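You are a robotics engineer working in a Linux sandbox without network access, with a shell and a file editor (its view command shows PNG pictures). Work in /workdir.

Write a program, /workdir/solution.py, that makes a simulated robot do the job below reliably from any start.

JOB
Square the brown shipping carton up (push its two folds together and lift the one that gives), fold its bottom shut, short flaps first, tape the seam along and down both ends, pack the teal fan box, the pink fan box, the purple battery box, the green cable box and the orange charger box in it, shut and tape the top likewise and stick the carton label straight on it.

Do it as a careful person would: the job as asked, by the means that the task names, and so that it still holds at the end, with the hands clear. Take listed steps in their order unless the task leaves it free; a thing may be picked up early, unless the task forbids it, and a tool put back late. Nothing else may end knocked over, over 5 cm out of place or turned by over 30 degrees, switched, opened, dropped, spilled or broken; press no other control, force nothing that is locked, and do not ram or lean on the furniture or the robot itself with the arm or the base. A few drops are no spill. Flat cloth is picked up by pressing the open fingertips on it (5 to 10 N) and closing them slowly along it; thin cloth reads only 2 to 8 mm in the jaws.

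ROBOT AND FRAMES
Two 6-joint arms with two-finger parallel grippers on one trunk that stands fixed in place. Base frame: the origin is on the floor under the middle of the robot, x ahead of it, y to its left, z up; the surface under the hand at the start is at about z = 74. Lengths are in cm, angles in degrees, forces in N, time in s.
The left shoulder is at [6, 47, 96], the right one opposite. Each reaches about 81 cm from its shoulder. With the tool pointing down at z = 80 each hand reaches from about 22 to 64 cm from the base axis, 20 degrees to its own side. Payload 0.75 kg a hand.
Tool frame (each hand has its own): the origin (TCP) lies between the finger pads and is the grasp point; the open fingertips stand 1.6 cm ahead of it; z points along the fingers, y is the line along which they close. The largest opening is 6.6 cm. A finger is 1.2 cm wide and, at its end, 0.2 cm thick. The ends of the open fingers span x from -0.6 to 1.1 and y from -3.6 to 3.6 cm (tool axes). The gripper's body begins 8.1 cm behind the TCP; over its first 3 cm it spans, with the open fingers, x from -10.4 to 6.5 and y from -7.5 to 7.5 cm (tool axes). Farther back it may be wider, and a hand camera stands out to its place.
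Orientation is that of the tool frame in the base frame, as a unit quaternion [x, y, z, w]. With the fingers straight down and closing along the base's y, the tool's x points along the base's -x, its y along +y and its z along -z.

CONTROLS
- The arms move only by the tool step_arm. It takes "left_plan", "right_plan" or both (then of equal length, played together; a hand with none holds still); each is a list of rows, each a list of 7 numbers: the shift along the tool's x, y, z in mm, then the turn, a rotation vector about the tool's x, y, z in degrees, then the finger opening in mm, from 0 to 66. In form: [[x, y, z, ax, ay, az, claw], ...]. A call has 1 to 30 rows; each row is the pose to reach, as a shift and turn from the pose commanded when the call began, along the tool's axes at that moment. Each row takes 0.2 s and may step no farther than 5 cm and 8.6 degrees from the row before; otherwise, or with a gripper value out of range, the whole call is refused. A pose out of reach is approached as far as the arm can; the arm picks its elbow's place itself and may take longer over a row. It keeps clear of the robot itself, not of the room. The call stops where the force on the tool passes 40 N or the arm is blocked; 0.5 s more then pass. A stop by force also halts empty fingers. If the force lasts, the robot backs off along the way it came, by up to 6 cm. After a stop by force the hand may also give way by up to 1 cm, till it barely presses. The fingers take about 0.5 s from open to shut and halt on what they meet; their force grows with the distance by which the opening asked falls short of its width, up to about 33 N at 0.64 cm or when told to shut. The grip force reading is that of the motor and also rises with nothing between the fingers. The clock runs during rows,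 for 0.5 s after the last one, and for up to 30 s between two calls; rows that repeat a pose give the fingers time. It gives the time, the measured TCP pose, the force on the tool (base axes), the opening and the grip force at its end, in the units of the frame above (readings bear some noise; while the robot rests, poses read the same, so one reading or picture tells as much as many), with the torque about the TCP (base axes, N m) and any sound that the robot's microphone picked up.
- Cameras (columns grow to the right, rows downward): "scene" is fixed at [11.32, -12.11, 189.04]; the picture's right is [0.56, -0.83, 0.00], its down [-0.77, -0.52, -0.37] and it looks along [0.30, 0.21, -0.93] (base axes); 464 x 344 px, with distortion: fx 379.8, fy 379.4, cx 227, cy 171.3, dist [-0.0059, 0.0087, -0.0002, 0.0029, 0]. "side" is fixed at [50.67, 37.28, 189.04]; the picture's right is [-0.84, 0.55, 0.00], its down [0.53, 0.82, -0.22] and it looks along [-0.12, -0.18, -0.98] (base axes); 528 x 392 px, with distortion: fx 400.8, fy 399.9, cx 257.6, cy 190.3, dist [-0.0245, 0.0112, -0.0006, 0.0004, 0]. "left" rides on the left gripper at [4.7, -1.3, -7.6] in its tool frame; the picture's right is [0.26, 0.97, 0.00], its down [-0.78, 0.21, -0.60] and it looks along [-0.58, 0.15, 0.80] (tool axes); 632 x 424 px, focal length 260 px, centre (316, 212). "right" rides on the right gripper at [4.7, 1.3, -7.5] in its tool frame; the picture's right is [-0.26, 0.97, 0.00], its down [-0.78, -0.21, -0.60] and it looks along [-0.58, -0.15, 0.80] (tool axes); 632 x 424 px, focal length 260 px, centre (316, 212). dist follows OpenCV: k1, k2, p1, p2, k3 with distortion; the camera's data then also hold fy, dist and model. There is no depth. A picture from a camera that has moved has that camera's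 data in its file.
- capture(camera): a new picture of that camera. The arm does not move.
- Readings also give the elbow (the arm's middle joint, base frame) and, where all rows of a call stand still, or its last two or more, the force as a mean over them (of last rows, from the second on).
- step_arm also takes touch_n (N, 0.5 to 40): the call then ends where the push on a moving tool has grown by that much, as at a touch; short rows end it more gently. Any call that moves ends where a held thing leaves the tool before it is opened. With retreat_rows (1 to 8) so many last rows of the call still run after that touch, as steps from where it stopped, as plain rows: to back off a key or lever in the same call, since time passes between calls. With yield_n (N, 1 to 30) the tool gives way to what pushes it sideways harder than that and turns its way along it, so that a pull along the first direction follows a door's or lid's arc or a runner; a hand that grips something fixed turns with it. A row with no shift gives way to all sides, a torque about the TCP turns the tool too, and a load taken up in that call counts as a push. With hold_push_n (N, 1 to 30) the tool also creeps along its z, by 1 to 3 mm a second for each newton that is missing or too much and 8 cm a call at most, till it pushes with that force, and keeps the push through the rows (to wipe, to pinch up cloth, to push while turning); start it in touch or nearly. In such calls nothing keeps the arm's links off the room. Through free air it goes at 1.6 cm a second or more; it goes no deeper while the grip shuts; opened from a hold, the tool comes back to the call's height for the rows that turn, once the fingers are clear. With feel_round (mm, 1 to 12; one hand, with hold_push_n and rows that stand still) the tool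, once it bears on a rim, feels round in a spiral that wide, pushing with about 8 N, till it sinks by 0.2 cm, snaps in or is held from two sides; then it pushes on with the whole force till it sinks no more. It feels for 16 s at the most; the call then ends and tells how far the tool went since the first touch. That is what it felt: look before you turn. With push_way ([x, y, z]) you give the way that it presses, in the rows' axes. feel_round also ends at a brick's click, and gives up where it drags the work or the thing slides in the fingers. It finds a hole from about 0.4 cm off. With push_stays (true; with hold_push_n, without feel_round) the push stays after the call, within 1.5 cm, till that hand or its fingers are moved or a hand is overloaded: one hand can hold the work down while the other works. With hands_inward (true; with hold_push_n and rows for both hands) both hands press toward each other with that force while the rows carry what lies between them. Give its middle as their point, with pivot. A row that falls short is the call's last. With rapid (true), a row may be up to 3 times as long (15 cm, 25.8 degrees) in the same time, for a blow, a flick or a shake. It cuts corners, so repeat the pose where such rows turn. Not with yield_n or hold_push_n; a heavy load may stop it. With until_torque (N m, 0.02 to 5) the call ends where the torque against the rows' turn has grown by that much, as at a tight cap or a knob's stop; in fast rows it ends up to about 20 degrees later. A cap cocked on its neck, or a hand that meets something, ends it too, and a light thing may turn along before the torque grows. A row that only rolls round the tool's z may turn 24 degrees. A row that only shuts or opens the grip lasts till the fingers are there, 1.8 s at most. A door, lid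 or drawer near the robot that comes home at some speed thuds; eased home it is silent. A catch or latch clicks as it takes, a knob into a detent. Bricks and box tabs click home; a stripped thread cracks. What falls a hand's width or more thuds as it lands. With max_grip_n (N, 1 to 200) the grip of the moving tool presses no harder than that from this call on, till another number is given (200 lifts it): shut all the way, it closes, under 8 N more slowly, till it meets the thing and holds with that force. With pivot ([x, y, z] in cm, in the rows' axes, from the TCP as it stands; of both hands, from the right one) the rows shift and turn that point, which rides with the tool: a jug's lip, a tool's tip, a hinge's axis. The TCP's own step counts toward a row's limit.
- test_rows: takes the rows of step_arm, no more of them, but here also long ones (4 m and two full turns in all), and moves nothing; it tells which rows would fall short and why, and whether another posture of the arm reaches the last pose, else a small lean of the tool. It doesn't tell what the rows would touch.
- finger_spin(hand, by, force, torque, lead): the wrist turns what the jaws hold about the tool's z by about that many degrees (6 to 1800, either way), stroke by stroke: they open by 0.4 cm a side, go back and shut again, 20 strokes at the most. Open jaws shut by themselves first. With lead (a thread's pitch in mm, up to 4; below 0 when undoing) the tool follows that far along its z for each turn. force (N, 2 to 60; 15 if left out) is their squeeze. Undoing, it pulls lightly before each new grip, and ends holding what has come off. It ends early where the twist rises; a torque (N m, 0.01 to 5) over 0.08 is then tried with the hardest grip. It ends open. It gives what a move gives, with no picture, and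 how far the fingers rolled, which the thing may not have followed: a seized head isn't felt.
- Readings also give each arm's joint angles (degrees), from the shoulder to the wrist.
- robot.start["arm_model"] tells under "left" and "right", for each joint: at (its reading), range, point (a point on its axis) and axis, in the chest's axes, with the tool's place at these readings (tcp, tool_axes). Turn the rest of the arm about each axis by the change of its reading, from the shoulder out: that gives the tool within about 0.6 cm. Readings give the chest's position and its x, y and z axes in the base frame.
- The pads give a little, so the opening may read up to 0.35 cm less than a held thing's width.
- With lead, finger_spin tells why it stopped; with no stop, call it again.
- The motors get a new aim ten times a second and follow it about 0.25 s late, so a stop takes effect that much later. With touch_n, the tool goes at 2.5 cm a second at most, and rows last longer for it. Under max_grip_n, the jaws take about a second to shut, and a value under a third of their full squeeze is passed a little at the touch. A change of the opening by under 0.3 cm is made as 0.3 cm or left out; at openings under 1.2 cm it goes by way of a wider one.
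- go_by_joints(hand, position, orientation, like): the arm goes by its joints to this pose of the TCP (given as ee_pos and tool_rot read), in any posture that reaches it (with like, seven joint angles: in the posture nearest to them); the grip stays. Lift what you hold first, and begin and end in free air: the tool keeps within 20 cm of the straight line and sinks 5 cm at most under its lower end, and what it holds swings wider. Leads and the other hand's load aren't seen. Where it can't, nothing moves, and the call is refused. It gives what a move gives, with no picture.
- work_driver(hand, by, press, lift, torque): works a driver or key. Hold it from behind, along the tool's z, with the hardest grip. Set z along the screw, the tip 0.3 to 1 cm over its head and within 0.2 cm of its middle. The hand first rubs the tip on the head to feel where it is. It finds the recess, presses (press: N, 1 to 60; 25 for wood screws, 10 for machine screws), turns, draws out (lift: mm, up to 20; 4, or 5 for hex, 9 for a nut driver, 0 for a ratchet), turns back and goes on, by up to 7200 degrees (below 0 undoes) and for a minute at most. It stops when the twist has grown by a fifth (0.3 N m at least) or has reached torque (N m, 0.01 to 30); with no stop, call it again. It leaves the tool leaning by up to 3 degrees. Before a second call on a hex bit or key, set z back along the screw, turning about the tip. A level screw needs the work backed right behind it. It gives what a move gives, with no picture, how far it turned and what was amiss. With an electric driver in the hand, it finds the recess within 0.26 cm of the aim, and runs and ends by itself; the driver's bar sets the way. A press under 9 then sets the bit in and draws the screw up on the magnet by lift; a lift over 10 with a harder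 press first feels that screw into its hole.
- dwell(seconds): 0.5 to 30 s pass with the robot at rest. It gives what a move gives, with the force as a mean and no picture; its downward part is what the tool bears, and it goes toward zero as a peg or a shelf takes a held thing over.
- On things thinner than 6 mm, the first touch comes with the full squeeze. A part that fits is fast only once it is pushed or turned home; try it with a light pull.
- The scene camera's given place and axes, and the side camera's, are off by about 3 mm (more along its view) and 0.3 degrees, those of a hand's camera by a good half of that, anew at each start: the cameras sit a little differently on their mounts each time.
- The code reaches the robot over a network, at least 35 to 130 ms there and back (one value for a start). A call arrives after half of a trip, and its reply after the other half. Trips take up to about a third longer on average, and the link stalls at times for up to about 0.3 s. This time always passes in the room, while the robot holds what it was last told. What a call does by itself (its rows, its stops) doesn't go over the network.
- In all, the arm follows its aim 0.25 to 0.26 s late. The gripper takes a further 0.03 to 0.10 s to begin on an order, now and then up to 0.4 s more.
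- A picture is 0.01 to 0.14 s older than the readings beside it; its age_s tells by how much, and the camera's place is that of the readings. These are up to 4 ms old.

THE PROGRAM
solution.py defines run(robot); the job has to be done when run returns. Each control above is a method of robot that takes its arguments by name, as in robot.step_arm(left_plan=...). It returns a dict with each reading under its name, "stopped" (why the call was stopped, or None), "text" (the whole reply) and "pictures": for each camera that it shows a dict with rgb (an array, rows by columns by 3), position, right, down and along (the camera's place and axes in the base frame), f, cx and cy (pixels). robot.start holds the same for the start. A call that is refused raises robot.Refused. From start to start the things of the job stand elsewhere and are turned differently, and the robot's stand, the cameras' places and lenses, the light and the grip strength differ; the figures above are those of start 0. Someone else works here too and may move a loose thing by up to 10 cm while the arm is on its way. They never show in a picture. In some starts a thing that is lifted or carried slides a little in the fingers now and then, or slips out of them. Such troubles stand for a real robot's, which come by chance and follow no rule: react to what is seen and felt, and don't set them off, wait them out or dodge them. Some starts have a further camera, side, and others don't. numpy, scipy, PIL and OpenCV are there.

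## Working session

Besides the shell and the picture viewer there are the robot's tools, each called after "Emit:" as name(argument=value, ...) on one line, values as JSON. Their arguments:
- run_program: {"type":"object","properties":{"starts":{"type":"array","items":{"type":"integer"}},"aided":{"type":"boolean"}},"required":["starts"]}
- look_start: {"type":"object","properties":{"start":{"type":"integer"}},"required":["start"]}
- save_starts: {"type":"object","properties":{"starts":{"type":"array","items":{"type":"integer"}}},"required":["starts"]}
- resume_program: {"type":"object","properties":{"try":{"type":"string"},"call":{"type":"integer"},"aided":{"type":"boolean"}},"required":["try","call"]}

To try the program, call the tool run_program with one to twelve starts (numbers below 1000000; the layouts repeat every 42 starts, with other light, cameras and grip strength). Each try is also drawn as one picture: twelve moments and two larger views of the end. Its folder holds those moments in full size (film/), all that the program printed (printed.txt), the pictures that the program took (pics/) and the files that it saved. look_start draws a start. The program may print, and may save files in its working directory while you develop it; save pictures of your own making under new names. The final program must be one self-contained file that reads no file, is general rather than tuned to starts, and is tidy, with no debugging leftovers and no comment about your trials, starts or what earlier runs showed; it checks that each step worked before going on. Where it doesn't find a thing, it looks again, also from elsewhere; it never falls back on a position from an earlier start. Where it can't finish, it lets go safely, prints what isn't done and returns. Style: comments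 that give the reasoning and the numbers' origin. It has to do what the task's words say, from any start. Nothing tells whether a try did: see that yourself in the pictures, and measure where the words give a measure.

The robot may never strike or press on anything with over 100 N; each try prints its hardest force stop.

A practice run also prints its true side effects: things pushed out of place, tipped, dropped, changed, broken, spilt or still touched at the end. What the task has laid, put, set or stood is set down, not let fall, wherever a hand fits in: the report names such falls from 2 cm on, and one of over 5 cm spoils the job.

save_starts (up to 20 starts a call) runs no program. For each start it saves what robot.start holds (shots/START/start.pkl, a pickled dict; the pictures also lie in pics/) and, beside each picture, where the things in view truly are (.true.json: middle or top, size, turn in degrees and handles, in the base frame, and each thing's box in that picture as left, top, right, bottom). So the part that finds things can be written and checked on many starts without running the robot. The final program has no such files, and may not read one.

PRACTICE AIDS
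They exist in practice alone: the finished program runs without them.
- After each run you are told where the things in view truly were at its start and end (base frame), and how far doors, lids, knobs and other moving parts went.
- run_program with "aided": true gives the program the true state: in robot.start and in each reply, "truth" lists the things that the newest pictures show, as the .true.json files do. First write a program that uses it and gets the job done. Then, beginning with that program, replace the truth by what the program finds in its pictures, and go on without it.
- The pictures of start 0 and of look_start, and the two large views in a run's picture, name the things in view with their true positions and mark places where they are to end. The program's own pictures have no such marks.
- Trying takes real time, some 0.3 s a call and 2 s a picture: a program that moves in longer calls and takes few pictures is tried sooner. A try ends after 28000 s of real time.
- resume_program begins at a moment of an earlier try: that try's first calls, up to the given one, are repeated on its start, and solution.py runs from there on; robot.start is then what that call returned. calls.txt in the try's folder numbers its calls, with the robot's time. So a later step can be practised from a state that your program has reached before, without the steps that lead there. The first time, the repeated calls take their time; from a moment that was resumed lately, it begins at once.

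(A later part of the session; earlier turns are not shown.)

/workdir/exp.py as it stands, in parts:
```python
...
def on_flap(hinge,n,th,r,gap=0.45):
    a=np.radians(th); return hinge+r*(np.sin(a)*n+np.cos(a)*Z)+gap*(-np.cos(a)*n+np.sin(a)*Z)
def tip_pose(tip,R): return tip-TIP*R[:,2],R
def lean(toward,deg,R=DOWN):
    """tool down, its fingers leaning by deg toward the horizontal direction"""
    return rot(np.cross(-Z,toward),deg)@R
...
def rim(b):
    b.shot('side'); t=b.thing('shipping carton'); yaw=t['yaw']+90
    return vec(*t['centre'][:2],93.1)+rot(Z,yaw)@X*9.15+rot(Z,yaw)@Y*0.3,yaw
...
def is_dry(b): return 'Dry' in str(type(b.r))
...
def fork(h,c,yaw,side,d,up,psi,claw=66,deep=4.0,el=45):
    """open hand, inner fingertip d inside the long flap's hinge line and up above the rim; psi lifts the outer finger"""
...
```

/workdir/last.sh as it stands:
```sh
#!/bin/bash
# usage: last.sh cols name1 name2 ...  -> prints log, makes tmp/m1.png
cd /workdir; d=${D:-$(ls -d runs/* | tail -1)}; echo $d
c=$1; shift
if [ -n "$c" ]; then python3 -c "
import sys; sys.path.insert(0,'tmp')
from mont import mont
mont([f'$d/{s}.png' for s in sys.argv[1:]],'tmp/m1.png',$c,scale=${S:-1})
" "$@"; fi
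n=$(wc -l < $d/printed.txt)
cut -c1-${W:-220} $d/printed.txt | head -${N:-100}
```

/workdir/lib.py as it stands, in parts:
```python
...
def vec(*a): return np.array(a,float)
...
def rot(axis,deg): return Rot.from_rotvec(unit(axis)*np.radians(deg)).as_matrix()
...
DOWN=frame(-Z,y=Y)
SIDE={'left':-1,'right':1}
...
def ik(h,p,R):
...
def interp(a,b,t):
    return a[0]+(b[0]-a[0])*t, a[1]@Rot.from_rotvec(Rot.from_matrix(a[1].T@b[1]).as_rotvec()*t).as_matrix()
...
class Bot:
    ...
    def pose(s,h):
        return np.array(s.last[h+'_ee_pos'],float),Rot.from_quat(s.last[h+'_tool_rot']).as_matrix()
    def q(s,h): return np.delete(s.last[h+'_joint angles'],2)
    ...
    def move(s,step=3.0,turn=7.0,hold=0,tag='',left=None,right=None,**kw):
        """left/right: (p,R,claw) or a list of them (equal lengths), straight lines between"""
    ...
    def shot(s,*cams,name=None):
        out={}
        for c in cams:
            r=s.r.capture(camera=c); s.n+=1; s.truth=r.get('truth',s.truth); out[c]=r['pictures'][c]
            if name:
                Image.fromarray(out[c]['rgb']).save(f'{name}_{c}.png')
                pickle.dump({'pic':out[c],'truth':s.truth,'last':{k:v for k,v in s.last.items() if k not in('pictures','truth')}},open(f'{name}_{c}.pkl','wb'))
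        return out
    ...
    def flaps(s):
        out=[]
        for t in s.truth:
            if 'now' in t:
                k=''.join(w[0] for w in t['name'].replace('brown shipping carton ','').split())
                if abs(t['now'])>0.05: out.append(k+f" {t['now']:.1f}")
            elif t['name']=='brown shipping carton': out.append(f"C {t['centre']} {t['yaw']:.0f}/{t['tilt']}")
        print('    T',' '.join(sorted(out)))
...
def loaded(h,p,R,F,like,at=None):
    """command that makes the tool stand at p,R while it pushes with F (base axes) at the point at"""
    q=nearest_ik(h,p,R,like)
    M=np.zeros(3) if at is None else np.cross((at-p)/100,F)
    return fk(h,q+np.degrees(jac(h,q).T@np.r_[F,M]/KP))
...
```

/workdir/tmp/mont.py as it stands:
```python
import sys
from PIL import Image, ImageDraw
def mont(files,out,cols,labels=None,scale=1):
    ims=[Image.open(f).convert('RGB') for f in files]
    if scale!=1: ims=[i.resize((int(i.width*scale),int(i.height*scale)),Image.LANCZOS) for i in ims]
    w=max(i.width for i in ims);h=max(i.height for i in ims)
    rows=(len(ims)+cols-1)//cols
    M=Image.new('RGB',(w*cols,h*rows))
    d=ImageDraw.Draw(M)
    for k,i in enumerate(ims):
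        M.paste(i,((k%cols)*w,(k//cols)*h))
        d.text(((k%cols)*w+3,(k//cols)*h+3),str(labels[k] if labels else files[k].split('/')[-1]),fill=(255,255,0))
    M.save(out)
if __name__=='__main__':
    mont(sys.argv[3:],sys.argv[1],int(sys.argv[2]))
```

```bash
cd /workdir; cat >> exp.py <<'E'
def press(b,h,pose,f,at=None):
    """command for standing at pose while pushing down with f"""
    p,R=pose[:2]
    return (*loaded(h,p,R,-Z*f,b.q(h),p+R[:,2]*1.7 if at is None else at),*pose[2:])
E
cat > solution.py <<'E'
import sys
sys.path.insert(0,'/workdir')
from exp import *
def run(robot):
    b=Bot(robot); b.quiet=False
    c,yaw=rim(b) if not is_dry(b) else (vec(32,0,93.1),0); b.flaps()
    peek=lambda n:(b.shot('side','scene',name=n),b.flaps())
    C=rot(Z,yaw)
    RL=lean(-C@Y,50,C@rot(Z,-90)@DOWN)
    L=lambda up:(*tip_pose(c+C@vec(2.5,12.7-5,up),RL),0)
    F=lambda d,up,psi,claw=66,deep=4.2:fork('right',c,yaw,-1,d,up,psi,claw,deep,el=32)
    b.move(left=[L(9),L(9),L(6)],right=[(F(5,12,0,deep=-4)[0],None,0),F(5,8,0,deep=-3),F(5,5,0,deep=2)])
    peek('a')
    b.move(left=press(b,'left',L(-2),4),right=press(b,'right',F(5,-1.5,0),6),step=1.2,hold=1); peek('b')
    b.move(right=[press(b,'right',F(5,-1.5,a),6) for a in (15,30,45)],turn=5); peek('c')
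    b.move(right=[press(b,'right',F(5,-1.5,a),6) for a in (60,75,85)],turn=5); peek('d')
    b.move(right=[press(b,'right',F(5,-1.5,85,k),6) for k in (58,50,42,34)],turn=5,hold=1); peek('e')
    b.move(left=L(8)); peek('f')
E
python3 dry.py 030 88
```

```text
dry ok 18 calls 12 s; last call of runs/030_start13 111 142.7 s capture
```

Emit:
resume_program(try="030_start13", call=88, aided=true)

```text
start 13: the program ran to its end; ended at 137 s after 19 calls; force stops 0; side effects: set carton right bottom is still touched; set carton front bottom is still touched; picture: runs/036_start13/film.png
truly, at the start (base frame, cm): brown shipping carton middle [31.7, 21.4, 74.2], turned -85.0 degrees; teal fan box middle [54.3, 35.9, 77.3], turned 176.0 degrees; brown shipping carton inside top [27.3, 21.0, 83.3], turned -85.0 degrees; pink fan box middle [52.5, 50.7, 77.3], turned -108.0 degrees; purple battery box middle [24.6, 47.3, 75.2], turned 79.0 degrees; green cable box middle [35.6, 38.8, 75.2], turned -166.0 degrees; orange charger box middle [32.9, 48.0, 75.7], turned -128.0 degrees; carton label middle [59.6, -34.6, 81.5], turned -96.0 degrees; brown shipping carton back wall middle [33.1, 3.4, 75.2], turned to 178.0 degrees (shut 90.0, open 0.0); brown shipping carton back bottom flap middle [23.5, 2.7, 75.2], turned to 0.0 degrees (shut 90.0, open 0.0); brown shipping carton right wall middle [33.4, -0.1, 74.5], turned to 2.0 degrees (shut 90.0, open 0.0); brown shipping carton right bottom flap middle [24.2, -0.8, 74.5], turned to -0.0 degrees (shut 90.0, open 0.0); brown shipping carton back top flap middle [42.7, 4.2, 75.2], turned to 0.0 degrees (shut 90.0, open 0.0); brown shipping carton right top flap middle [42.6, 0.7, 74.5],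 turned to -0.0 degrees (shut 90.0, open 0.0); brown shipping carton front bottom flap middle [22.1, 20.6, 74.2], turned to 0.0 degrees (shut 90.0, open 0.0); brown shipping carton left wall middle [31.4, 24.9, 74.9], turned to 2.0 degrees (shut 90.0, open 0.0)
truly, at the end (base frame, cm): brown shipping carton middle [24.2, -1.5, 88.1], turned -95.0 degrees; teal fan box middle [54.7, 35.8, 77.3], turned 177.0 degrees; brown shipping carton inside top [33.4, -2.4, 92.6], turned -95.0 degrees; pink fan box middle [52.5, 50.7, 77.3], turned -108.0 degrees; purple battery box middle [24.6, 47.3, 75.2], turned 79.0 degrees; green cable box middle [35.6, 38.8, 75.2], turned -166.0 degrees; orange charger box middle [32.9, 48.0, 75.7], turned -128.0 degrees; carton label middle [59.6, -34.6, 81.5], turned -96.0 degrees; brown shipping carton right bottom flap middle [32.5, -10.3, 93.0], turned to 88.0 degrees (shut 90.0, open 0.0); brown shipping carton front bottom flap middle [27.3, -1.8, 96.6], turned to 42.9 degrees (shut 90.0, open 0.0); brown shipping carton left bottom flap middle [34.2, 5.9, 93.1], turned to 85.8 degrees (shut 90.0, open 0.0); brown shipping carton right wall middle [32.2, -14.8, 88.1], turned to 91.0 degrees (shut 90.0, open 0.0); brown shipping carton left wall middle [34.6, 10.4, 88.1], turned to 91.0 degrees (shut 90.0, open 0.0); brown shipping carton back bottom flap middle [42.6, -2.9, 97.8], turned to -0.3 degrees (shut 90.0, open 0.0); brown shipping carton right top flap middle [32.2, -14.8, 78.9], turned to -0.0 degrees (shut 90.0, open 0.0); brown shipping carton back wall middle [42.5, -2.9, 88.1], turned to 89.0 degrees (shut 90.0, open 0.0)
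truly, parts that move: brown shipping carton back wall turns from 90 (shut) to 0 (open) degrees: 178 at the start, 88.5 to 178 on the way, 89 at the end; brown shipping carton back bottom flap turns from 90 (shut) to 0 (open) degrees: 0 at the start, -0.3 to 0 on the way, -0.3 at the end; brown shipping carton right wall turns from 90 (shut) to 0 (open) degrees: 2 at the start, 2 to 91.5 on the way, 91 at the end; brown shipping carton right bottom flap turns from 90 (shut) to 0 (open) degrees: -0 at the start, -0 to 107.8 on the way, 88 at the end; brown shipping carton back top flap turns from 90 (shut) to 0 (open) degrees: 0 at the start, 0 to 0 on the way, 0 at the end; brown shipping carton right top flap turns from 90 (shut) to 0 (open) degrees: -0 at the start, -0 to -0 on the way, -0 at the end; brown shipping carton front bottom flap turns from 90 (shut) to 0 (open) degrees: 0 at the start, 0 to 44.5 on the way, 42.9 at the end; brown shipping carton left wall turns from 90 (shut) to 0 (open) degrees: 2 at the start, 2 to 91.5 on the way, 91 at the end
    T C [21.7, -1.8, 88.1] -90/90 bbf -0.3 bw 91.3 fbf 0.1 lbf 51.0 lw 88.7 rbf 54.0 rw 88.7
#2  L p[33.2 7.7 101.6] e[-0.1 0.1 1.4] r[-1 -1 -0] F[2 -0 3] op 0.0/23 R p[23.2 -13.8 99.5] e[-0.4 -0.4 0.5] r[1 -1 0] F[-2 -4 -0] op 6.6/0
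    T C [21.7, -1.8, 88.1] -90/90 bbf -0.3 bw 91.3 fbf 0.1 lbf 51.0 lw 88.7 rbf 54.0 rw 88.7
#5  L p[33.5 7.2 93.6] e[0.3 -0.6 2.0] r[-2 -2 -0] F[1 -2 7] op 0.0/23 R p[23.6 -11.3 92.9] e[0.2 0.2 1.2] r[2 -2 0] F[-0 -1 5] op 6.6/0
    T C [21.8, -1.8, 88.1] -90/90 bbf -0.3 bw 91.3 fbf 0.1 lbf 104.0 lw 88.7 rbf 103.1 rw 88.7
#8  R p[24.3 -10.0 95.1] e[-0.1 0.3 1.4] r[2 -8 4] F[-1 -2 9] op 6.6/0
    T C [22.3, -1.7, 88.1] -93/90 bbf -0.3 bw 89.1 fbf 12.8 lbf 105.4 lw 90.9 rbf 97.3 rw 90.9
#11  R p[25.8 -9.4 95.7] e[-0.6 0.4 1.3] r[2 -3 2] F[-6 -2 7] op 6.6/0
    T C [23.3, -1.5, 88.1] -93/90 bbf -0.3 bw 89.1 fbf 33.8 lbf 106.1 lw 90.9 rbf 95.8 rw 90.9
#14  R p[25.8 -9.6 95.0] e[-0.8 1.0 1.9] r[3 -4 3] F[1 5 8] op 3.5/7
    T C [23.9, -1.5, 88.1] -95/90 bbf -0.3 bw 89.1 fbf 44.5 lbf 107.9 lw 90.9 rbf 87.9 rw 90.9
#17  L p[33.4 7.7 101.9] e[0.0 0.1 -0.3] r[0 0 0] F[0 0 -3] op 0.0/22
    T C [24.2, -1.5, 88.1] -95/90 bbf -0.3 bw 89.0 fbf 42.8 lbf 85.8 lw 91.0 rbf 88.0 rw 91.0
```

```bash
cd /workdir; N=0 S=1 ./last.sh 3 b_scene c_scene e_scene b_side c_side e_side; python3 - <<'E'
from PIL import Image
import glob
d=sorted(glob.glob('/workdir/runs/*'))[-1]
ims=[]
for n in 'bcde':
    a=Image.open(f'{d}/{n}_scene.png').crop((130,140,310,320)).resize((450,450),Image.BICUBIC)
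    ims.append(a)
W=Image.new('RGB',(1800,450))
for i,a in enumerate(ims): W.paste(a,(450*i,0))
W.save('/workdir/tmp/m2.png')
E
```

```text
runs/036_start13
```

View /workdir/tmp/m2.png

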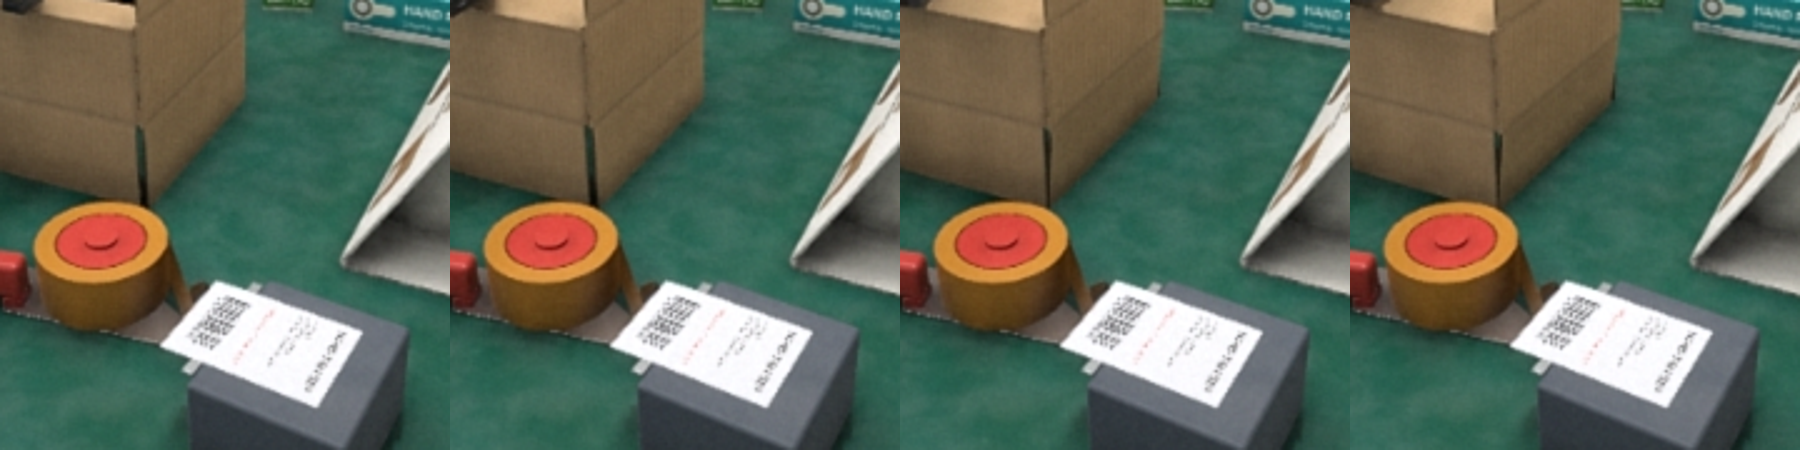

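View /workdir/tmp/m1.png

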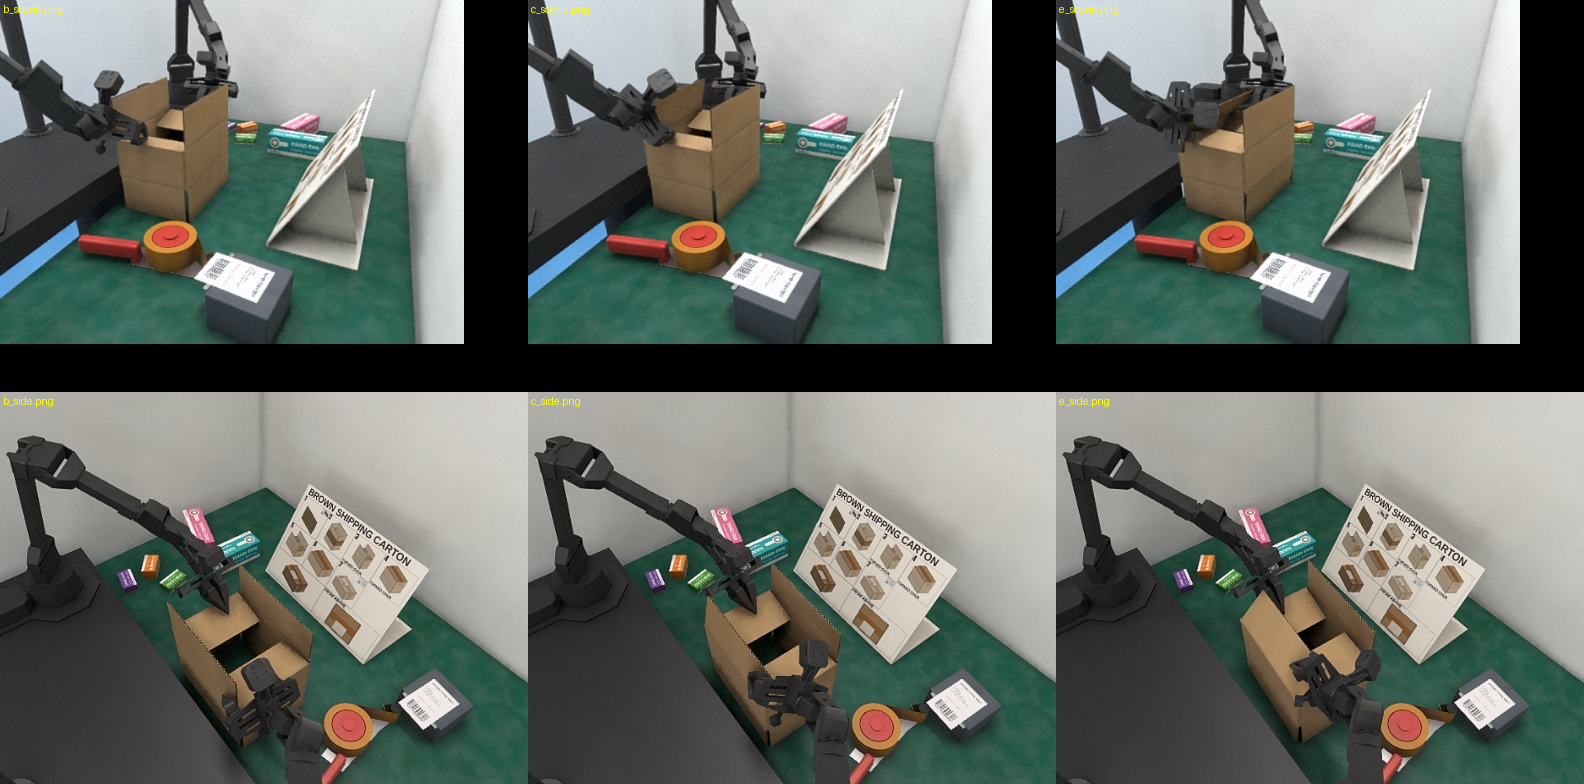

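```bash
cd /workdir; tail -3 runs/036_start13/calls.txt; cat > solution.py <<'E'
import sys
sys.path.insert(0,'/workdir')
from exp import *
def run(robot):
    b=Bot(robot); b.quiet=False
    c,yaw=rim(b) if not is_dry(b) else (vec(33,-2,93.1),-5); b.flaps()
    peek=lambda n:(b.shot('side','scene',name=n),b.flaps())
    C=rot(Z,yaw); near=c-C@X*9.15; far=c+C@X*9.15
    RL=lean(-C@Y,45,C@rot(Z,-90)@DOWN)
    N=lambda a,y=5,r=6:tip_pose(on_flap(near+C@Y*y,C@X,a,r,0.9),RL)
    b.move(left=[tip_pose(c+C@vec(1,7,13),RL),N(10,r=11),N(25),N(52)],step=2); peek('a')
    p,R=b.cmd['right']; k=np.sign(R[2,1])
    b.move(right=(p+R[:,1]*k*1.6+Z*1.5,R,66),step=0.5,hold=1); peek('b')
    p,R=b.cmd['right']; b.move(right=(p-R[:,2]*10,R),step=1.5); peek('c')
    b.move(left=[N(a) for a in (65,80,90)]+[press(b,'left',N(93),4)],step=1); peek('d')
    RF=lean(C@Y,45,C@rot(Z,90)@DOWN)
    F=lambda a:(*tip_pose(on_flap(far-C@Y*7,-C@X,a,7,0.9),RF),0)
    b.move(right=[(F(-20)[0]+vec(-4,-12,4),RF,0),(F(-20)[0]+vec(0,-10,2),RF),F(-20)])
    b.move(right=[F(a) for a in range(-10,91,10)]+[press(b,'right',F(93),4)],step=1.2); peek('e')
E
python3 dry.py 036
```

```text
105 137.2 s step_arm
106 137.3 s capture
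107 137.4 s capture
dry ok 16 calls 18 s; last call of runs/036_start13 107 137.4 s capture
```

Emit:
resume_program(try="036_start13", call=105, aided=true)

```text
start 13: the program ran to its end; ended at 157 s after 17 calls; force stops 0; side effects: set carton back bottom is still touched; set carton front bottom is still touched; picture: runs/037_start13/film.png
truly, at the start (base frame, cm): brown shipping carton middle [31.7, 21.4, 74.2], turned -85.0 degrees; teal fan box middle [54.3, 35.9, 77.3], turned 176.0 degrees; brown shipping carton inside top [27.3, 21.0, 83.3], turned -85.0 degrees; pink fan box middle [52.5, 50.7, 77.3], turned -108.0 degrees; purple battery box middle [24.6, 47.3, 75.2], turned 79.0 degrees; green cable box middle [35.6, 38.8, 75.2], turned -166.0 degrees; orange charger box middle [32.9, 48.0, 75.7], turned -128.0 degrees; carton label middle [59.6, -34.6, 81.5], turned -96.0 degrees; brown shipping carton back wall middle [33.1, 3.4, 75.2], turned to 178.0 degrees (shut 90.0, open 0.0); brown shipping carton back bottom flap middle [23.5, 2.7, 75.2], turned to 0.0 degrees (shut 90.0, open 0.0); brown shipping carton right wall middle [33.4, -0.1, 74.5], turned to 2.0 degrees (shut 90.0, open 0.0); brown shipping carton right bottom flap middle [24.2, -0.8, 74.5], turned to -0.0 degrees (shut 90.0, open 0.0); brown shipping carton back top flap middle [42.7, 4.2, 75.2], turned to 0.0 degrees (shut 90.0, open 0.0); brown shipping carton right top flap middle [42.6, 0.7, 74.5], turned to -0.0 degrees (shut 90.0, open 0.0); brown shipping carton front bottom flap middle [22.1, 20.6, 74.2], turned to 0.0 degrees (shut 90.0, open 0.0); brown shipping carton left wall middle [31.4, 24.9, 74.9], turned to 2.0 degrees (shut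 90.0, open 0.0)
truly, at the end (base frame, cm): brown shipping carton middle [27.7, -0.4, 88.1], turned -123.0 degrees; teal fan box middle [54.7, 35.8, 77.3], turned 177.0 degrees; brown shipping carton inside top [35.4, -5.4, 92.6], turned -123.0 degrees; pink fan box middle [52.5, 50.7, 77.3], turned -108.0 degrees; purple battery box middle [24.6, 47.3, 75.2], turned 79.0 degrees; green cable box middle [35.6, 38.8, 75.2], turned -166.0 degrees; orange charger box middle [32.9, 48.0, 75.7], turned -128.0 degrees; carton label middle [59.6, -34.6, 81.5], turned -96.0 degrees; brown shipping carton back bottom flap middle [42.1, -9.8, 97.6], turned to 14.2 degrees (shut 90.0, open 0.0); brown shipping carton front bottom flap middle [28.6, -1.0, 97.6], turned to 13.8 degrees (shut 90.0, open 0.0); brown shipping carton left bottom flap middle [39.8, 1.5, 93.6], turned to 80.2 degrees (shut 90.0, open 0.0); brown shipping carton right bottom flap middle [30.9, -12.2, 93.6], turned to 80.2 degrees (shut 90.0, open 0.0); brown shipping carton back wall middle [43.1, -10.4, 88.1], turned to 90.0 degrees (shut 90.0, open 0.0); brown shipping carton left wall middle [42.3, 5.2, 88.1], turned to 89.9 degrees (shut 90.0, open 0.0); brown shipping carton right wall middle [28.5, -16.0, 88.1], turned to 89.9 degrees (shut 90.0, open 0.0); brown shipping carton front top flap middle [28.0, -0.6, 78.5], turned to 4.8 degrees (shut 90.0, open 0.0)
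truly, parts that move: brown shipping carton back wall turns from 90 (shut) to 0 (open) degrees: 178 at the start, 88 to 178 on the way, 90 at the end; brown shipping carton back bottom flap turns from 90 (shut) to 0 (open) degrees: 0 at the start, -0.3 to 14.2 on the way, 14.2 at the end; brown shipping carton right wall turns from 90 (shut) to 0 (open) degrees: 2 at the start, 2 to 92 on the way, 89.9 at the end; brown shipping carton right bottom flap turns from 90 (shut) to 0 (open) degrees: -0 at the start, -0 to 107.8 on the way, 80.2 at the end; brown shipping carton back top flap turns from 90 (shut) to 0 (open) degrees: 0 at the start, 0 to 0 on the way, 0 at the end; brown shipping carton right top flap turns from 90 (shut) to 0 (open) degrees: -0 at the start, -0 to -0 on the way, -0 at the end; brown shipping carton front bottom flap turns from 90 (shut) to 0 (open) degrees: 0 at the start, 0 to 44.5 on the way, 13.8 at the end; brown shipping carton left wall turns from 90 (shut) to 0 (open) degrees: 2 at the start, 2 to 92 on the way, 89.9 at the end
    T C [24.2, -1.5, 88.1] -95/90 bbf -0.3 bw 89.0 fbf 42.8 lbf 85.8 lw 91.0 rbf 87.9 rw 91.0
#2  L p[28.7 5.0 99.5] e[-0.2 0.3 0.7] r[-0 -1 0] F[-2 3 0] op 0.0/23
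    T C [24.3, -1.5, 88.1] -96/90 bbf -0.3 bw 88.9 fbf 43.6 lbf 85.8 lw 91.1 rbf 88.1 rw 91.1
#5  R p[26.4 -10.0 95.9] e[0.0 -0.3 -0.1] r[0 -0 0] F[-1 -0 -2] op 6.6/0
    T C [25.3, -2.3, 88.1] -98/90 bbf -0.3 bw 88.0 fbf 30.4 lbf 82.0 lw 92.0 rbf 93.2 rw 92.0
#8  R p[26.6 -18.1 101.7] e[0.1 0.1 0.3] r[1 -1 0] F[3 3 -1] op 6.6/0
    T C [25.6, -2.2, 88.1] -99/90 bbf -0.3 bw 88.0 fbf 27.8 lbf 81.2 lw 92.0 rbf 88.5 rw 92.0
#11  L p[30.6 4.5 95.9] e[-0.1 -0.3 1.6] r[-2 -1 -0] F[-0 0 4] op 0.0/22
    T C [29.1, -1.7, 88.1] -107/90 bbf -0.3 fbf 21.8 ftf -1.7 lbf 79.0 lw 91.9 rbf 88.2 rw 91.9
#14  R p[45.6 -12.4 101.7] e[0.6 -1.1 1.1] r[1 -1 -1] F[-3 -5 1] op 0.0/24
#15  R p[39.9 -13.8 98.0] e[5.3 -3.2 3.7] r[4 -4 -9] F[14 -12 25] op 0.0/23
    T C [27.7, -0.4, 88.1] -123/90 bbf 14.2 bw 90.0 fbf 13.7 ftf 4.8 lbf 80.2 lw 89.9 rbf 80.2 rw 89.9
```

```bash
cd /workdir; cat >> exp.py <<'E'
def overfold(b,c,yaw,to=165,r=6.5):
    C=rot(Z,yaw); n={h:C@Y*SIDE[h] for h in SIDE}; H={h:c-n[h]*12.7-Z*0.4 for h in SIDE}
    R=lambda h,a:lean(n[h],np.interp(a,[60,140],[40,0]),C@rot(Z,90*SIDE[h])@DOWN)
    P=lambda h,a:tip_pose(on_flap(H[h],n[h],a,r,0.9),R(h,a))
    b.move(**{h:(*tip_pose(H[h]-n[h]*3+Z*13,R(h,0)),0) for h in SIDE})
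    b.move(**{h:[tip_pose(H[h]-n[h]*3+Z*7,R(h,0))]+[P(h,a) for a in np.linspace(0,to,17)] for h in SIDE},step=1.5,hold=1)
    b.shot('side',name='of'); b.flaps()
    b.move(**{h:[P(h,a) for a in (to-20,125,100)]+[tip_pose(H[h]+n[h]*4+Z*12,R(h,0))] for h in SIDE})
def long_both(b,c,yaw,peek):
    C=rot(Z,yaw); sd={'left':-1,'right':1}
    R={h:lean(C@Y*SIDE[h],45,C@rot(Z,90*SIDE[h])@DOWN) for h in SIDE}
    def P(h,a,y=0,r=6):
        return tip_pose(on_flap(c+C@vec(sd[h]*9.15,-SIDE[h]*y,0),-sd[h]*C@X,a,r,0.9),R[h])
    b.move(**{h:[P(h,-12,8,13),P(h,-20,1,7.5)] for h in SIDE}); peek('l0')
    b.move(**{h:[P(h,a,np.interp(a,[30,80],[1,6])) for a in range(-10,91,10)]+[press(b,h,P(h,95,6),4)] for h in SIDE},step=1.2); peek('l1')
E
cat > solution.py <<'E'
import sys
sys.path.insert(0,'/workdir')
from exp import *
def run(robot):
    b=Bot(robot); b.quiet=False
    c,yaw=rim(b) if not is_dry(b) else (vec(31,-1.5,93.1),0); b.flaps()
    peek=lambda n:(b.shot('side','scene',name=n),b.flaps())
    overfold(b,c,yaw); peek('a')
    if not is_dry(b): c,yaw=rim(b)
    long_both(b,c,yaw,peek)
E
python3 dry.py 029 84
```

```text
dry ok 12 calls 16 s; last call of runs/029_start13 107 138.4 s capture
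```

Emit:
resume_program(try="029_start13", call=84, aided=true)

```text
start 13: the program ran to its end; ended at 132 s after 14 calls; force stops 1, the hardest at 40 N; side effects: set carton back bottom is still touched; set carton front bottom is still touched; picture: runs/038_start13/film.png
truly, at the start (base frame, cm): brown shipping carton middle [31.7, 21.4, 74.2], turned -85.0 degrees; teal fan box middle [54.3, 35.9, 77.3], turned 176.0 degrees; brown shipping carton inside top [27.3, 21.0, 83.3], turned -85.0 degrees; pink fan box middle [52.5, 50.7, 77.3], turned -108.0 degrees; purple battery box middle [24.6, 47.3, 75.2], turned 79.0 degrees; green cable box middle [35.6, 38.8, 75.2], turned -166.0 degrees; orange charger box middle [32.9, 48.0, 75.7], turned -128.0 degrees; carton label middle [59.6, -34.6, 81.5], turned -96.0 degrees; brown shipping carton back wall middle [33.1, 3.4, 75.2], turned to 178.0 degrees (shut 90.0, open 0.0); brown shipping carton back bottom flap middle [23.5, 2.7, 75.2], turned to 0.0 degrees (shut 90.0, open 0.0); brown shipping carton right wall middle [33.4, -0.1, 74.5], turned to 2.0 degrees (shut 90.0, open 0.0); brown shipping carton right bottom flap middle [24.2, -0.8, 74.5], turned to -0.0 degrees (shut 90.0, open 0.0); brown shipping carton back top flap middle [42.7, 4.2, 75.2], turned to 0.0 degrees (shut 90.0, open 0.0); brown shipping carton right top flap middle [42.6, 0.7, 74.5], turned to -0.0 degrees (shut 90.0, open 0.0); brown shipping carton front bottom flap middle [22.1, 20.6, 74.2], turned to 0.0 degrees (shut 90.0, open 0.0); brown shipping carton left wall middle [31.4, 24.9, 74.9], turned to 2.0 degrees (shut 90.0, open 0.0)
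truly, at the end (base frame, cm): brown shipping carton middle [24.1, 0.6, 88.1], turned -119.0 degrees; teal fan box middle [54.7, 35.8, 77.3], turned 177.0 degrees; brown shipping carton inside top [32.1, -4.0, 92.6], turned -119.0 degrees; pink fan box middle [52.5, 50.7, 77.3], turned -108.0 degrees; purple battery box middle [24.6, 47.3, 75.2], turned 79.0 degrees; green cable box middle [35.6, 38.8, 75.2], turned -166.0 degrees; orange charger box middle [32.9, 48.0, 75.7], turned -128.0 degrees; carton label middle [59.6, -34.6, 81.5], turned -96.0 degrees; brown shipping carton back bottom flap middle [38.6, -7.7, 97.4], turned to 22.1 degrees (shut 90.0, open 0.0); brown shipping carton front bottom flap middle [25.4, -0.2, 97.5], turned to 18.7 degrees (shut 90.0, open 0.0); brown shipping carton back wall middle [40.1, -8.5, 88.1], turned to 90.2 degrees (shut 90.0, open 0.0); brown shipping carton left bottom flap middle [36.1, 3.1, 93.3], turned to 83.3 degrees (shut 90.0, open 0.0); brown shipping carton right bottom flap middle [28.1, -11.1, 93.3], turned to 84.0 degrees (shut 90.0, open 0.0); brown shipping carton left wall middle [38.3, 7.1, 88.1], turned to 89.8 degrees (shut 90.0, open 0.0); brown shipping carton right wall middle [25.9, -15.0, 88.1], turned to 89.8 degrees (shut 90.0, open 0.0); brown shipping carton front top flap middle [23.8, 0.7, 78.5], turned to -3.4 degrees (shut 90.0, open 0.0)
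truly, parts that move: brown shipping carton back wall turns from 90 (shut) to 0 (open) degrees: 178 at the start, 88.5 to 178 on the way, 90.2 at the end; brown shipping carton back bottom flap turns from 90 (shut) to 0 (open) degrees: 0 at the start, -1.4 to 22.1 on the way, 22.1 at the end; brown shipping carton right wall turns from 90 (shut) to 0 (open) degrees: 2 at the start, 2 to 91.5 on the way, 89.8 at the end; brown shipping carton right bottom flap turns from 90 (shut) to 0 (open) degrees: -0 at the start, -0 to 95.6 on the way, 84 at the end; brown shipping carton back top flap turns from 90 (shut) to 0 (open) degrees: 0 at the start, 0 to 0.4 on the way, 0.4 at the end; brown shipping carton right top flap turns from 90 (shut) to 0 (open) degrees: -0 at the start, -0 to -0 on the way, -0 at the end; brown shipping carton front bottom flap turns from 90 (shut) to 0 (open) degrees: 0 at the start, 0 to 18.7 on the way, 18.7 at the end; brown shipping carton left wall turns from 90 (shut) to 0 (open) degrees: 2 at the start, 2 to 91.5 on the way, 89.8 at the end
    T C [22.0, -1.7, 88.1] -91/90 bbf -0.3 bw 88.5 fbf 0.1 lbf -1.2 lw 91.5 rbf 1.3 rw 91.5
#2  L p[31.6 15.2 106.9] e[0.1 -0.1 -0.2] r[0 -0 -0] F[4 -3 2] op 0.0/23 R p[31.1 -18.6 107.1] e[0.2 -0.2 0.0] r[-0 -0 -0] F[4 2 0] op 0.0/26
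#3  L p[31.8 5.5 93.8] e[0.5 -3.1 5.4] r[-17 -0 1] F[1 -0 2] op 0.0/23 R p[31.5 -8.6 94.2] e[0.5 3.1 5.7] r[17 -1 -0] F[3 0 3] op 0.0/0 STOP
    {'stopped in row 19 (right hand)': 'the force on the tool passed its limit at 40 N (the readings are from after the stop) (han'}
    T C [21.9, -1.7, 88.1] -91/90 bbf -0.3 bw 91.4 fbf 0.1 lbf 97.1 lw 88.6 rbf 95.6 rw 88.6
#5  L p[31.2 8.1 105.9] e[-0.1 -0.2 -0.2] r[-0 -0 -0] F[4 -4 0] op 0.0/23 R p[30.7 -11.1 105.9] e[-0.3 0.3 -0.1] r[0 -0 -0] F[2 4 -0] op 0.0/0
    T C [22.9, -1.4, 88.1] -90/90 bbf -1.4 bw 92.1 lbf 91.8 lw 87.9 rbf 93.7 rw 87.9
#9  L p[19.2 1.6 101.2] e[-0.3 0.5 0.1] r[-0 -1 -0] F[-2 3 0] op 0.0/23 R p[44.1 -3.4 101.5] e[-0.5 -0.0 0.4] r[1 0 0] F[-4 -4 -1] op 0.0/0
    T C [22.9, -1.4, 88.1] -90/90 bbf -1.4 btf 0.4 bw 92.1 lbf 91.8 lw 87.9 rbf 93.7 rw 87.9
#12  L p[25.9 4.7 96.0] e[-2.9 -1.7 1.9] r[-2 -1 -4] F[-10 3 13] op 0.0/23 R p[38.1 -9.5 97.6] e[3.1 -0.9 3.5] r[4 -3 -5] F[12 -0 20] op 0.0/0
    T C [24.1, 0.6, 88.1] -119/90 bbf 22.1 bw 90.2 fbf 18.7 ftf -3.4 lbf 83.2 lw 89.8 rbf 84.0 rw 89.8
```

```bash
cd /workdir; python3 - <<'E'
s=open('exp.py').read()
s=s.replace("R=lambda h,a:lean(n[h],np.interp(a,[60,140],[40,0]),C@rot(Z,90*SIDE[h])@DOWN)","R=lambda h,a:lean(n[h],np.interp(a,[60,140],[30,0]),C@rot(Z,-90*SIDE[h])@DOWN)")
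s=s.replace("def overfold(b,c,yaw,to=165","def overfold(b,c,yaw,to=172")
open('exp.py','w').write(s)
E
python3 dry.py 029 84; python3 - <<'E'
import sys; sys.path.insert(0,'/workdir')
from exp import *
for h in SIDE:
  for r in (1,-1):
    for l in (0,30):
      print(h,r,l,ik(h,*tip_pose(vec(31,-SIDE[h]*10,92),lean(Y*SIDE[h],l,rot(Z,r*90*SIDE[h])@DOWN)))[0])
E
```

```text
dry ok 12 calls 24 s; last call of runs/029_start13 107 138.4 s capture
left 1 0 [ 55.95  19.88  86.32  -0.    73.8  -34.05]
left 1 30 [ 46.23   7.14 110.98  30.23  43.39 -62.63]
left -1 0 [ 55.95  19.88  86.32  -0.    73.8  145.95]
left -1 30 [ 46.23   7.14 110.98  30.23  43.39 117.37]
right 1 0 [ 55.95  19.88  86.32   0.    73.8  -34.05]
right 1 30 [ 46.23   7.14 110.98  30.23  43.39 -62.63]
right -1 0 [ 55.95  19.88  86.32   0.    73.8  145.95]
right -1 30 [ 46.23   7.14 110.98  30.23  43.39 117.37]call 1 left ['16:lim[  36.   -0.   99.   35.   62. -179.]', '17:lim[ 36.  -1.  99.  33.  63. 175.]'] 2 [ 33.83  17.17 110.22]
```

Emit:
resume_program(try="029_start13", call=84, aided=true)

```text
start 13: the program crashed; ended at 128 s after 13 calls; force stops 0; side effects: none; picture: runs/039_start13/film.png
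truly, at the start (base frame, cm): brown shipping carton middle [31.7, 21.4, 74.2], turned -85.0 degrees; teal fan box middle [54.3, 35.9, 77.3], turned 176.0 degrees; brown shipping carton inside top [27.3, 21.0, 83.3], turned -85.0 degrees; pink fan box middle [52.5, 50.7, 77.3], turned -108.0 degrees; purple battery box middle [24.6, 47.3, 75.2], turned 79.0 degrees; green cable box middle [35.6, 38.8, 75.2], turned -166.0 degrees; orange charger box middle [32.9, 48.0, 75.7], turned -128.0 degrees; carton label middle [59.6, -34.6, 81.5], turned -96.0 degrees; brown shipping carton back wall middle [33.1, 3.4, 75.2], turned to 178.0 degrees (shut 90.0, open 0.0); brown shipping carton back bottom flap middle [23.5, 2.7, 75.2], turned to 0.0 degrees (shut 90.0, open 0.0); brown shipping carton right wall middle [33.4, -0.1, 74.5], turned to 2.0 degrees (shut 90.0, open 0.0); brown shipping carton right bottom flap middle [24.2, -0.8, 74.5], turned to -0.0 degrees (shut 90.0, open 0.0); brown shipping carton back top flap middle [42.7, 4.2, 75.2], turned to 0.0 degrees (shut 90.0, open 0.0); brown shipping carton right top flap middle [42.6, 0.7, 74.5], turned to -0.0 degrees (shut 90.0, open 0.0); brown shipping carton front bottom flap middle [22.1, 20.6, 74.2], turned to 0.0 degrees (shut 90.0, open 0.0); brown shipping carton left wall middle [31.4, 24.9, 74.9], turned to 2.0 degrees (shut 90.0, open 0.0)
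truly, at the end (base frame, cm): brown shipping carton middle [21.3, -1.6, 88.1], turned -90.0 degrees; teal fan box middle [54.7, 35.8, 77.3], turned 177.0 degrees; brown shipping carton inside top [30.5, -1.6, 92.6], turned -90.0 degrees; pink fan box middle [52.5, 50.7, 77.3], turned -108.0 degrees; purple battery box middle [24.6, 47.3, 75.2], turned 79.0 degrees; green cable box middle [35.6, 38.8, 75.2], turned -166.0 degrees; orange charger box middle [32.9, 48.0, 75.7], turned -128.0 degrees; carton label middle [59.6, -34.6, 81.5], turned -96.0 degrees; brown shipping carton front bottom flap middle [21.3, -1.6, 97.8], turned to 0.1 degrees (shut 90.0, open 0.0); brown shipping carton left bottom flap middle [30.4, 6.2, 93.3], turned to 83.9 degrees (shut 90.0, open 0.0); brown shipping carton back bottom flap middle [39.7, -2.3, 97.8], turned to -0.3 degrees (shut 90.0, open 0.0); brown shipping carton right bottom flap middle [30.6, -10.0, 93.2], turned to 85.5 degrees (shut 90.0, open 0.0); brown shipping carton left wall middle [30.6, 10.8, 88.1], turned to 88.1 degrees (shut 90.0, open 0.0); brown shipping carton right wall middle [30.4, -14.6, 88.1], turned to 88.1 degrees (shut 90.0, open 0.0); brown shipping carton back wall middle [39.7, -2.3, 88.1], turned to 91.9 degrees (shut 90.0, open 0.0); brown shipping carton left top flap middle [30.6, 10.8, 78.9], turned to 0.0 degrees (shut 90.0, open 0.0)
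truly, parts that move: brown shipping carton back wall turns from 90 (shut) to 0 (open) degrees: 178 at the start, 88.5 to 178 on the way, 91.9 at the end; brown shipping carton back bottom flap turns from 90 (shut) to 0 (open) degrees: 0 at the start, -0.3 to 0 on the way, -0.3 at the end; brown shipping carton right wall turns from 90 (shut) to 0 (open) degrees: 2 at the start, 2 to 91.5 on the way, 88.1 at the end; brown shipping carton right bottom flap turns from 90 (shut) to 0 (open) degrees: -0 at the start, -0 to 159.5 on the way, 85.5 at the end; brown shipping carton back top flap turns from 90 (shut) to 0 (open) degrees: 0 at the start, 0 to 0 on the way, 0 at the end; brown shipping carton right top flap turns from 90 (shut) to 0 (open) degrees: -0 at the start, -0 to -0 on the way, -0 at the end; brown shipping carton front bottom flap turns from 90 (shut) to 0 (open) degrees: 0 at the start, 0 to 0.1 on the way, 0.1 at the end; brown shipping carton left wall turns from 90 (shut) to 0 (open) degrees: 2 at the start, 2 to 91.5 on the way, 88.1 at the end
8.5 fbf 0.1 lbf -1.2 lw 91.5 rbf 1.3 rw 91.5
#2  L p[31.6 15.0 107.0] e[0.2 0.0 -0.3] r[0 0 -0] F[5 -3 2] op 0.0/23 R p[30.8 -18.2 107.2] e[-0.0 -0.1 -0.0] r[-0 0 0] F[4 2 1] op 0.0/26
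#3  L p[30.7 8.1 88.2] e[-0.6 -1.2 0.0] r[-1 -0 -2] F[4 -14 1] op 0.0/23 R p[30.3 -11.4 88.3] e[-0.7 1.0 0.1] r[1 -0 2] F[4 13 -1] op 0.0/26
    T C [21.3, -1.6, 88.1] -90/90 bw 91.8 fbf 0.1 lbf 156.3 lw 88.2 rbf 159.5 rw 88.2
#5  L p[31.2 8.0 105.4] e[-0.1 -0.1 -0.9] r[1 0 -0] F[1 -2 -2] op 0.0/23 R p[30.9 -11.4 105.6] e[-0.1 -0.2 -0.6] r[-1 0 0] F[0 2 -2] op 0.0/26
    T C [21.3, -1.6, 88.1] -90/90 bbf -0.3 bw 91.9 fbf 0.1 lbf 83.9 lw 88.1 rbf 85.5 rw 88.1
#9  L p[26.7 8.0 106.0] e[8.8 7.0 4.9] r[1 71 93] F[2 -5 2] op 0.0/23 R p[34.6 -11.4 106.7] e[-8.4 -7.9 5.5] r[-0 -77 99] F[-2 -2 -2] op 0.0/26
    {'right hand out of reach, approached as far as the arm can': 'row 9 (row 9: joint 6 at its end (1 is at the shoulder); short by 0.5 cm and 8.0 degrees)'}
    T C [21.3, -1.6, 88.1] -90/90 bbf -0.3 bw 91.9 fbf 0.1 lbf 83.9 lw 88.1 rbf 85.5 rw 88.1
#12  L p[26.7 8.1 106.0] e[0.0 3.1 8.7] r[1 71 93] F[3 -4 1] op 0.0/23 R p[34.7 -11.4 106.7] e[0.5 -3.8 9.5] r[-0 -77 99] F[-1 0 1] op 0.0/25
    {'right hand out of reach, approached as far as the arm can': 'row 1 (row 1: joint 6 at its end (1 is at the shoulder); short by 0.6 cm and 6.0 degrees)'}
Traceback (most recent call last):
  File "solution.py", line 10, in run
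    long_both(b,c,yaw,peek)
    ~~~~~~~~~^^^^^^^^^^^^^^
  File "/workdir/exp.py", line 151, in long_both
    b.move(**{h:[P(h,a,np.interp(a,[30,80],[1,6])) for a in range(-10,91,10)]+[press(b,h,P(h,95,6),4)] for h in SIDE},step=1.2); peek('l1')
    ~~~~~~^^^^^^^^^^^^^^^^^^^^^^^^^^^^^^^^^^^^^^^^^^^^^^^^^^^^^^^^^^^^^^^^^^^^^^^^^^^^^^^^^^^^^^^^^^^^^^^^^^^^^^^^^^^^^^^^^^^^^
  File "/workdir/lib.py", line 133, in move
    return s.play(paths,tag,**kw)
           ~~~~~~^^^^^^^^^^^^^^^^
  File "/workdir/lib.py", line 108, in play
    s.last=s.r.step_arm(**plans,**kw); s.n+=1
           ~~~~~~~~~~~~^^^^^^^^^^^^^^
Refused: row 1 steps farther than a row can; nothing moved
```

```bash
cd /workdir; cat >> exp.py <<'E'
def shut_long2(b,c,yaw,peek,refind=None):
    C=rot(Z,yaw)
    RL=lean(-C@Y,60,C@rot(Z,-90)@DOWN)
    L=lambda up:(*tip_pose(c+C@vec(1.5,12.7-4.5,up),RL),0)
    F=lambda d,up,psi,claw=66,deep=4.2:fork('right',c,yaw,-1,d,up,psi,claw,deep,el=30)
    b.move(left=[L(9),L(9),L(6)],right=[(F(4.5,12,0,deep=-4)[0],None,0),F(4.5,8,0,deep=-3),F(4.5,5,0,deep=2)])
    b.move(left=press(b,'left',L(-2),10),right=press(b,'right',F(4.5,-1.5,0),9),step=1.2,hold=1); peek('b')
    roll=lambda aa:[press(b,'right',F(np.interp(a,[0,30,85],[4.5,5,7.5]),-1.5,a),9) for a in aa]
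    b.move(right=roll((15,30,45)),turn=5); peek('c')
    b.move(right=roll((60,75,85)),turn=5); peek('d')
    b.move(right=[press(b,'right',F(7.5,-1.5,85,k),9) for k in (58,50,44)],turn=5,hold=1); peek('e')
    if refind: c,yaw=refind(); C=rot(Z,yaw)
    R={h:lean(C@Y*SIDE[h],45,C@rot(Z,90*SIDE[h])@DOWN) for h in SIDE}
    def P(h,sd,a,y=5,r=6): return (*tip_pose(on_flap(c+C@vec(sd*9.15,-SIDE[h]*y,0),-sd*C@X,a,r,0.9),R[h]),0)
    b.move(left=[L(4),P('left',1,30,16,9),P('left',1,-20,16,7.5),P('left',1,-20,5,7.5)]); peek('f')
    b.move(left=[P('left',1,a) for a in range(-10,91,10)]+[press(b,'left',P('left',1,95),8)],step=1.2); peek('g')
    p,Q=b.pose('right'); b.move(right=[(p+Z*1.5,Q,66),(p+Z*1.5-Q[:,2]*9,Q,66)],step=1.5); peek('h')
    b.move(right=[P('right',-1,0,18,7),P('right',-1,0,5,7)]); peek('i')
    b.move(right=[P('right',-1,a) for a in range(10,91,10)]+[press(b,'right',P('right',-1,95),5)],step=1.2); peek('j')
E
cat > solution.py <<'E'
import sys
sys.path.insert(0,'/workdir')
from exp import *
def run(robot):
    b=Bot(robot); b.quiet=False
    find=lambda:rim(b) if not is_dry(b) else (vec(31,-1.5,93.1),0)
    c,yaw=find(); b.flaps()
    peek=lambda n:(b.shot('side',name=n),b.flaps())
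    shut_long2(b,c,yaw,peek,find)
E
python3 dry.py 030 88
```

```text
dry ok 19 calls 26 s; last call of runs/030_start13 111 142.7 s capture
```

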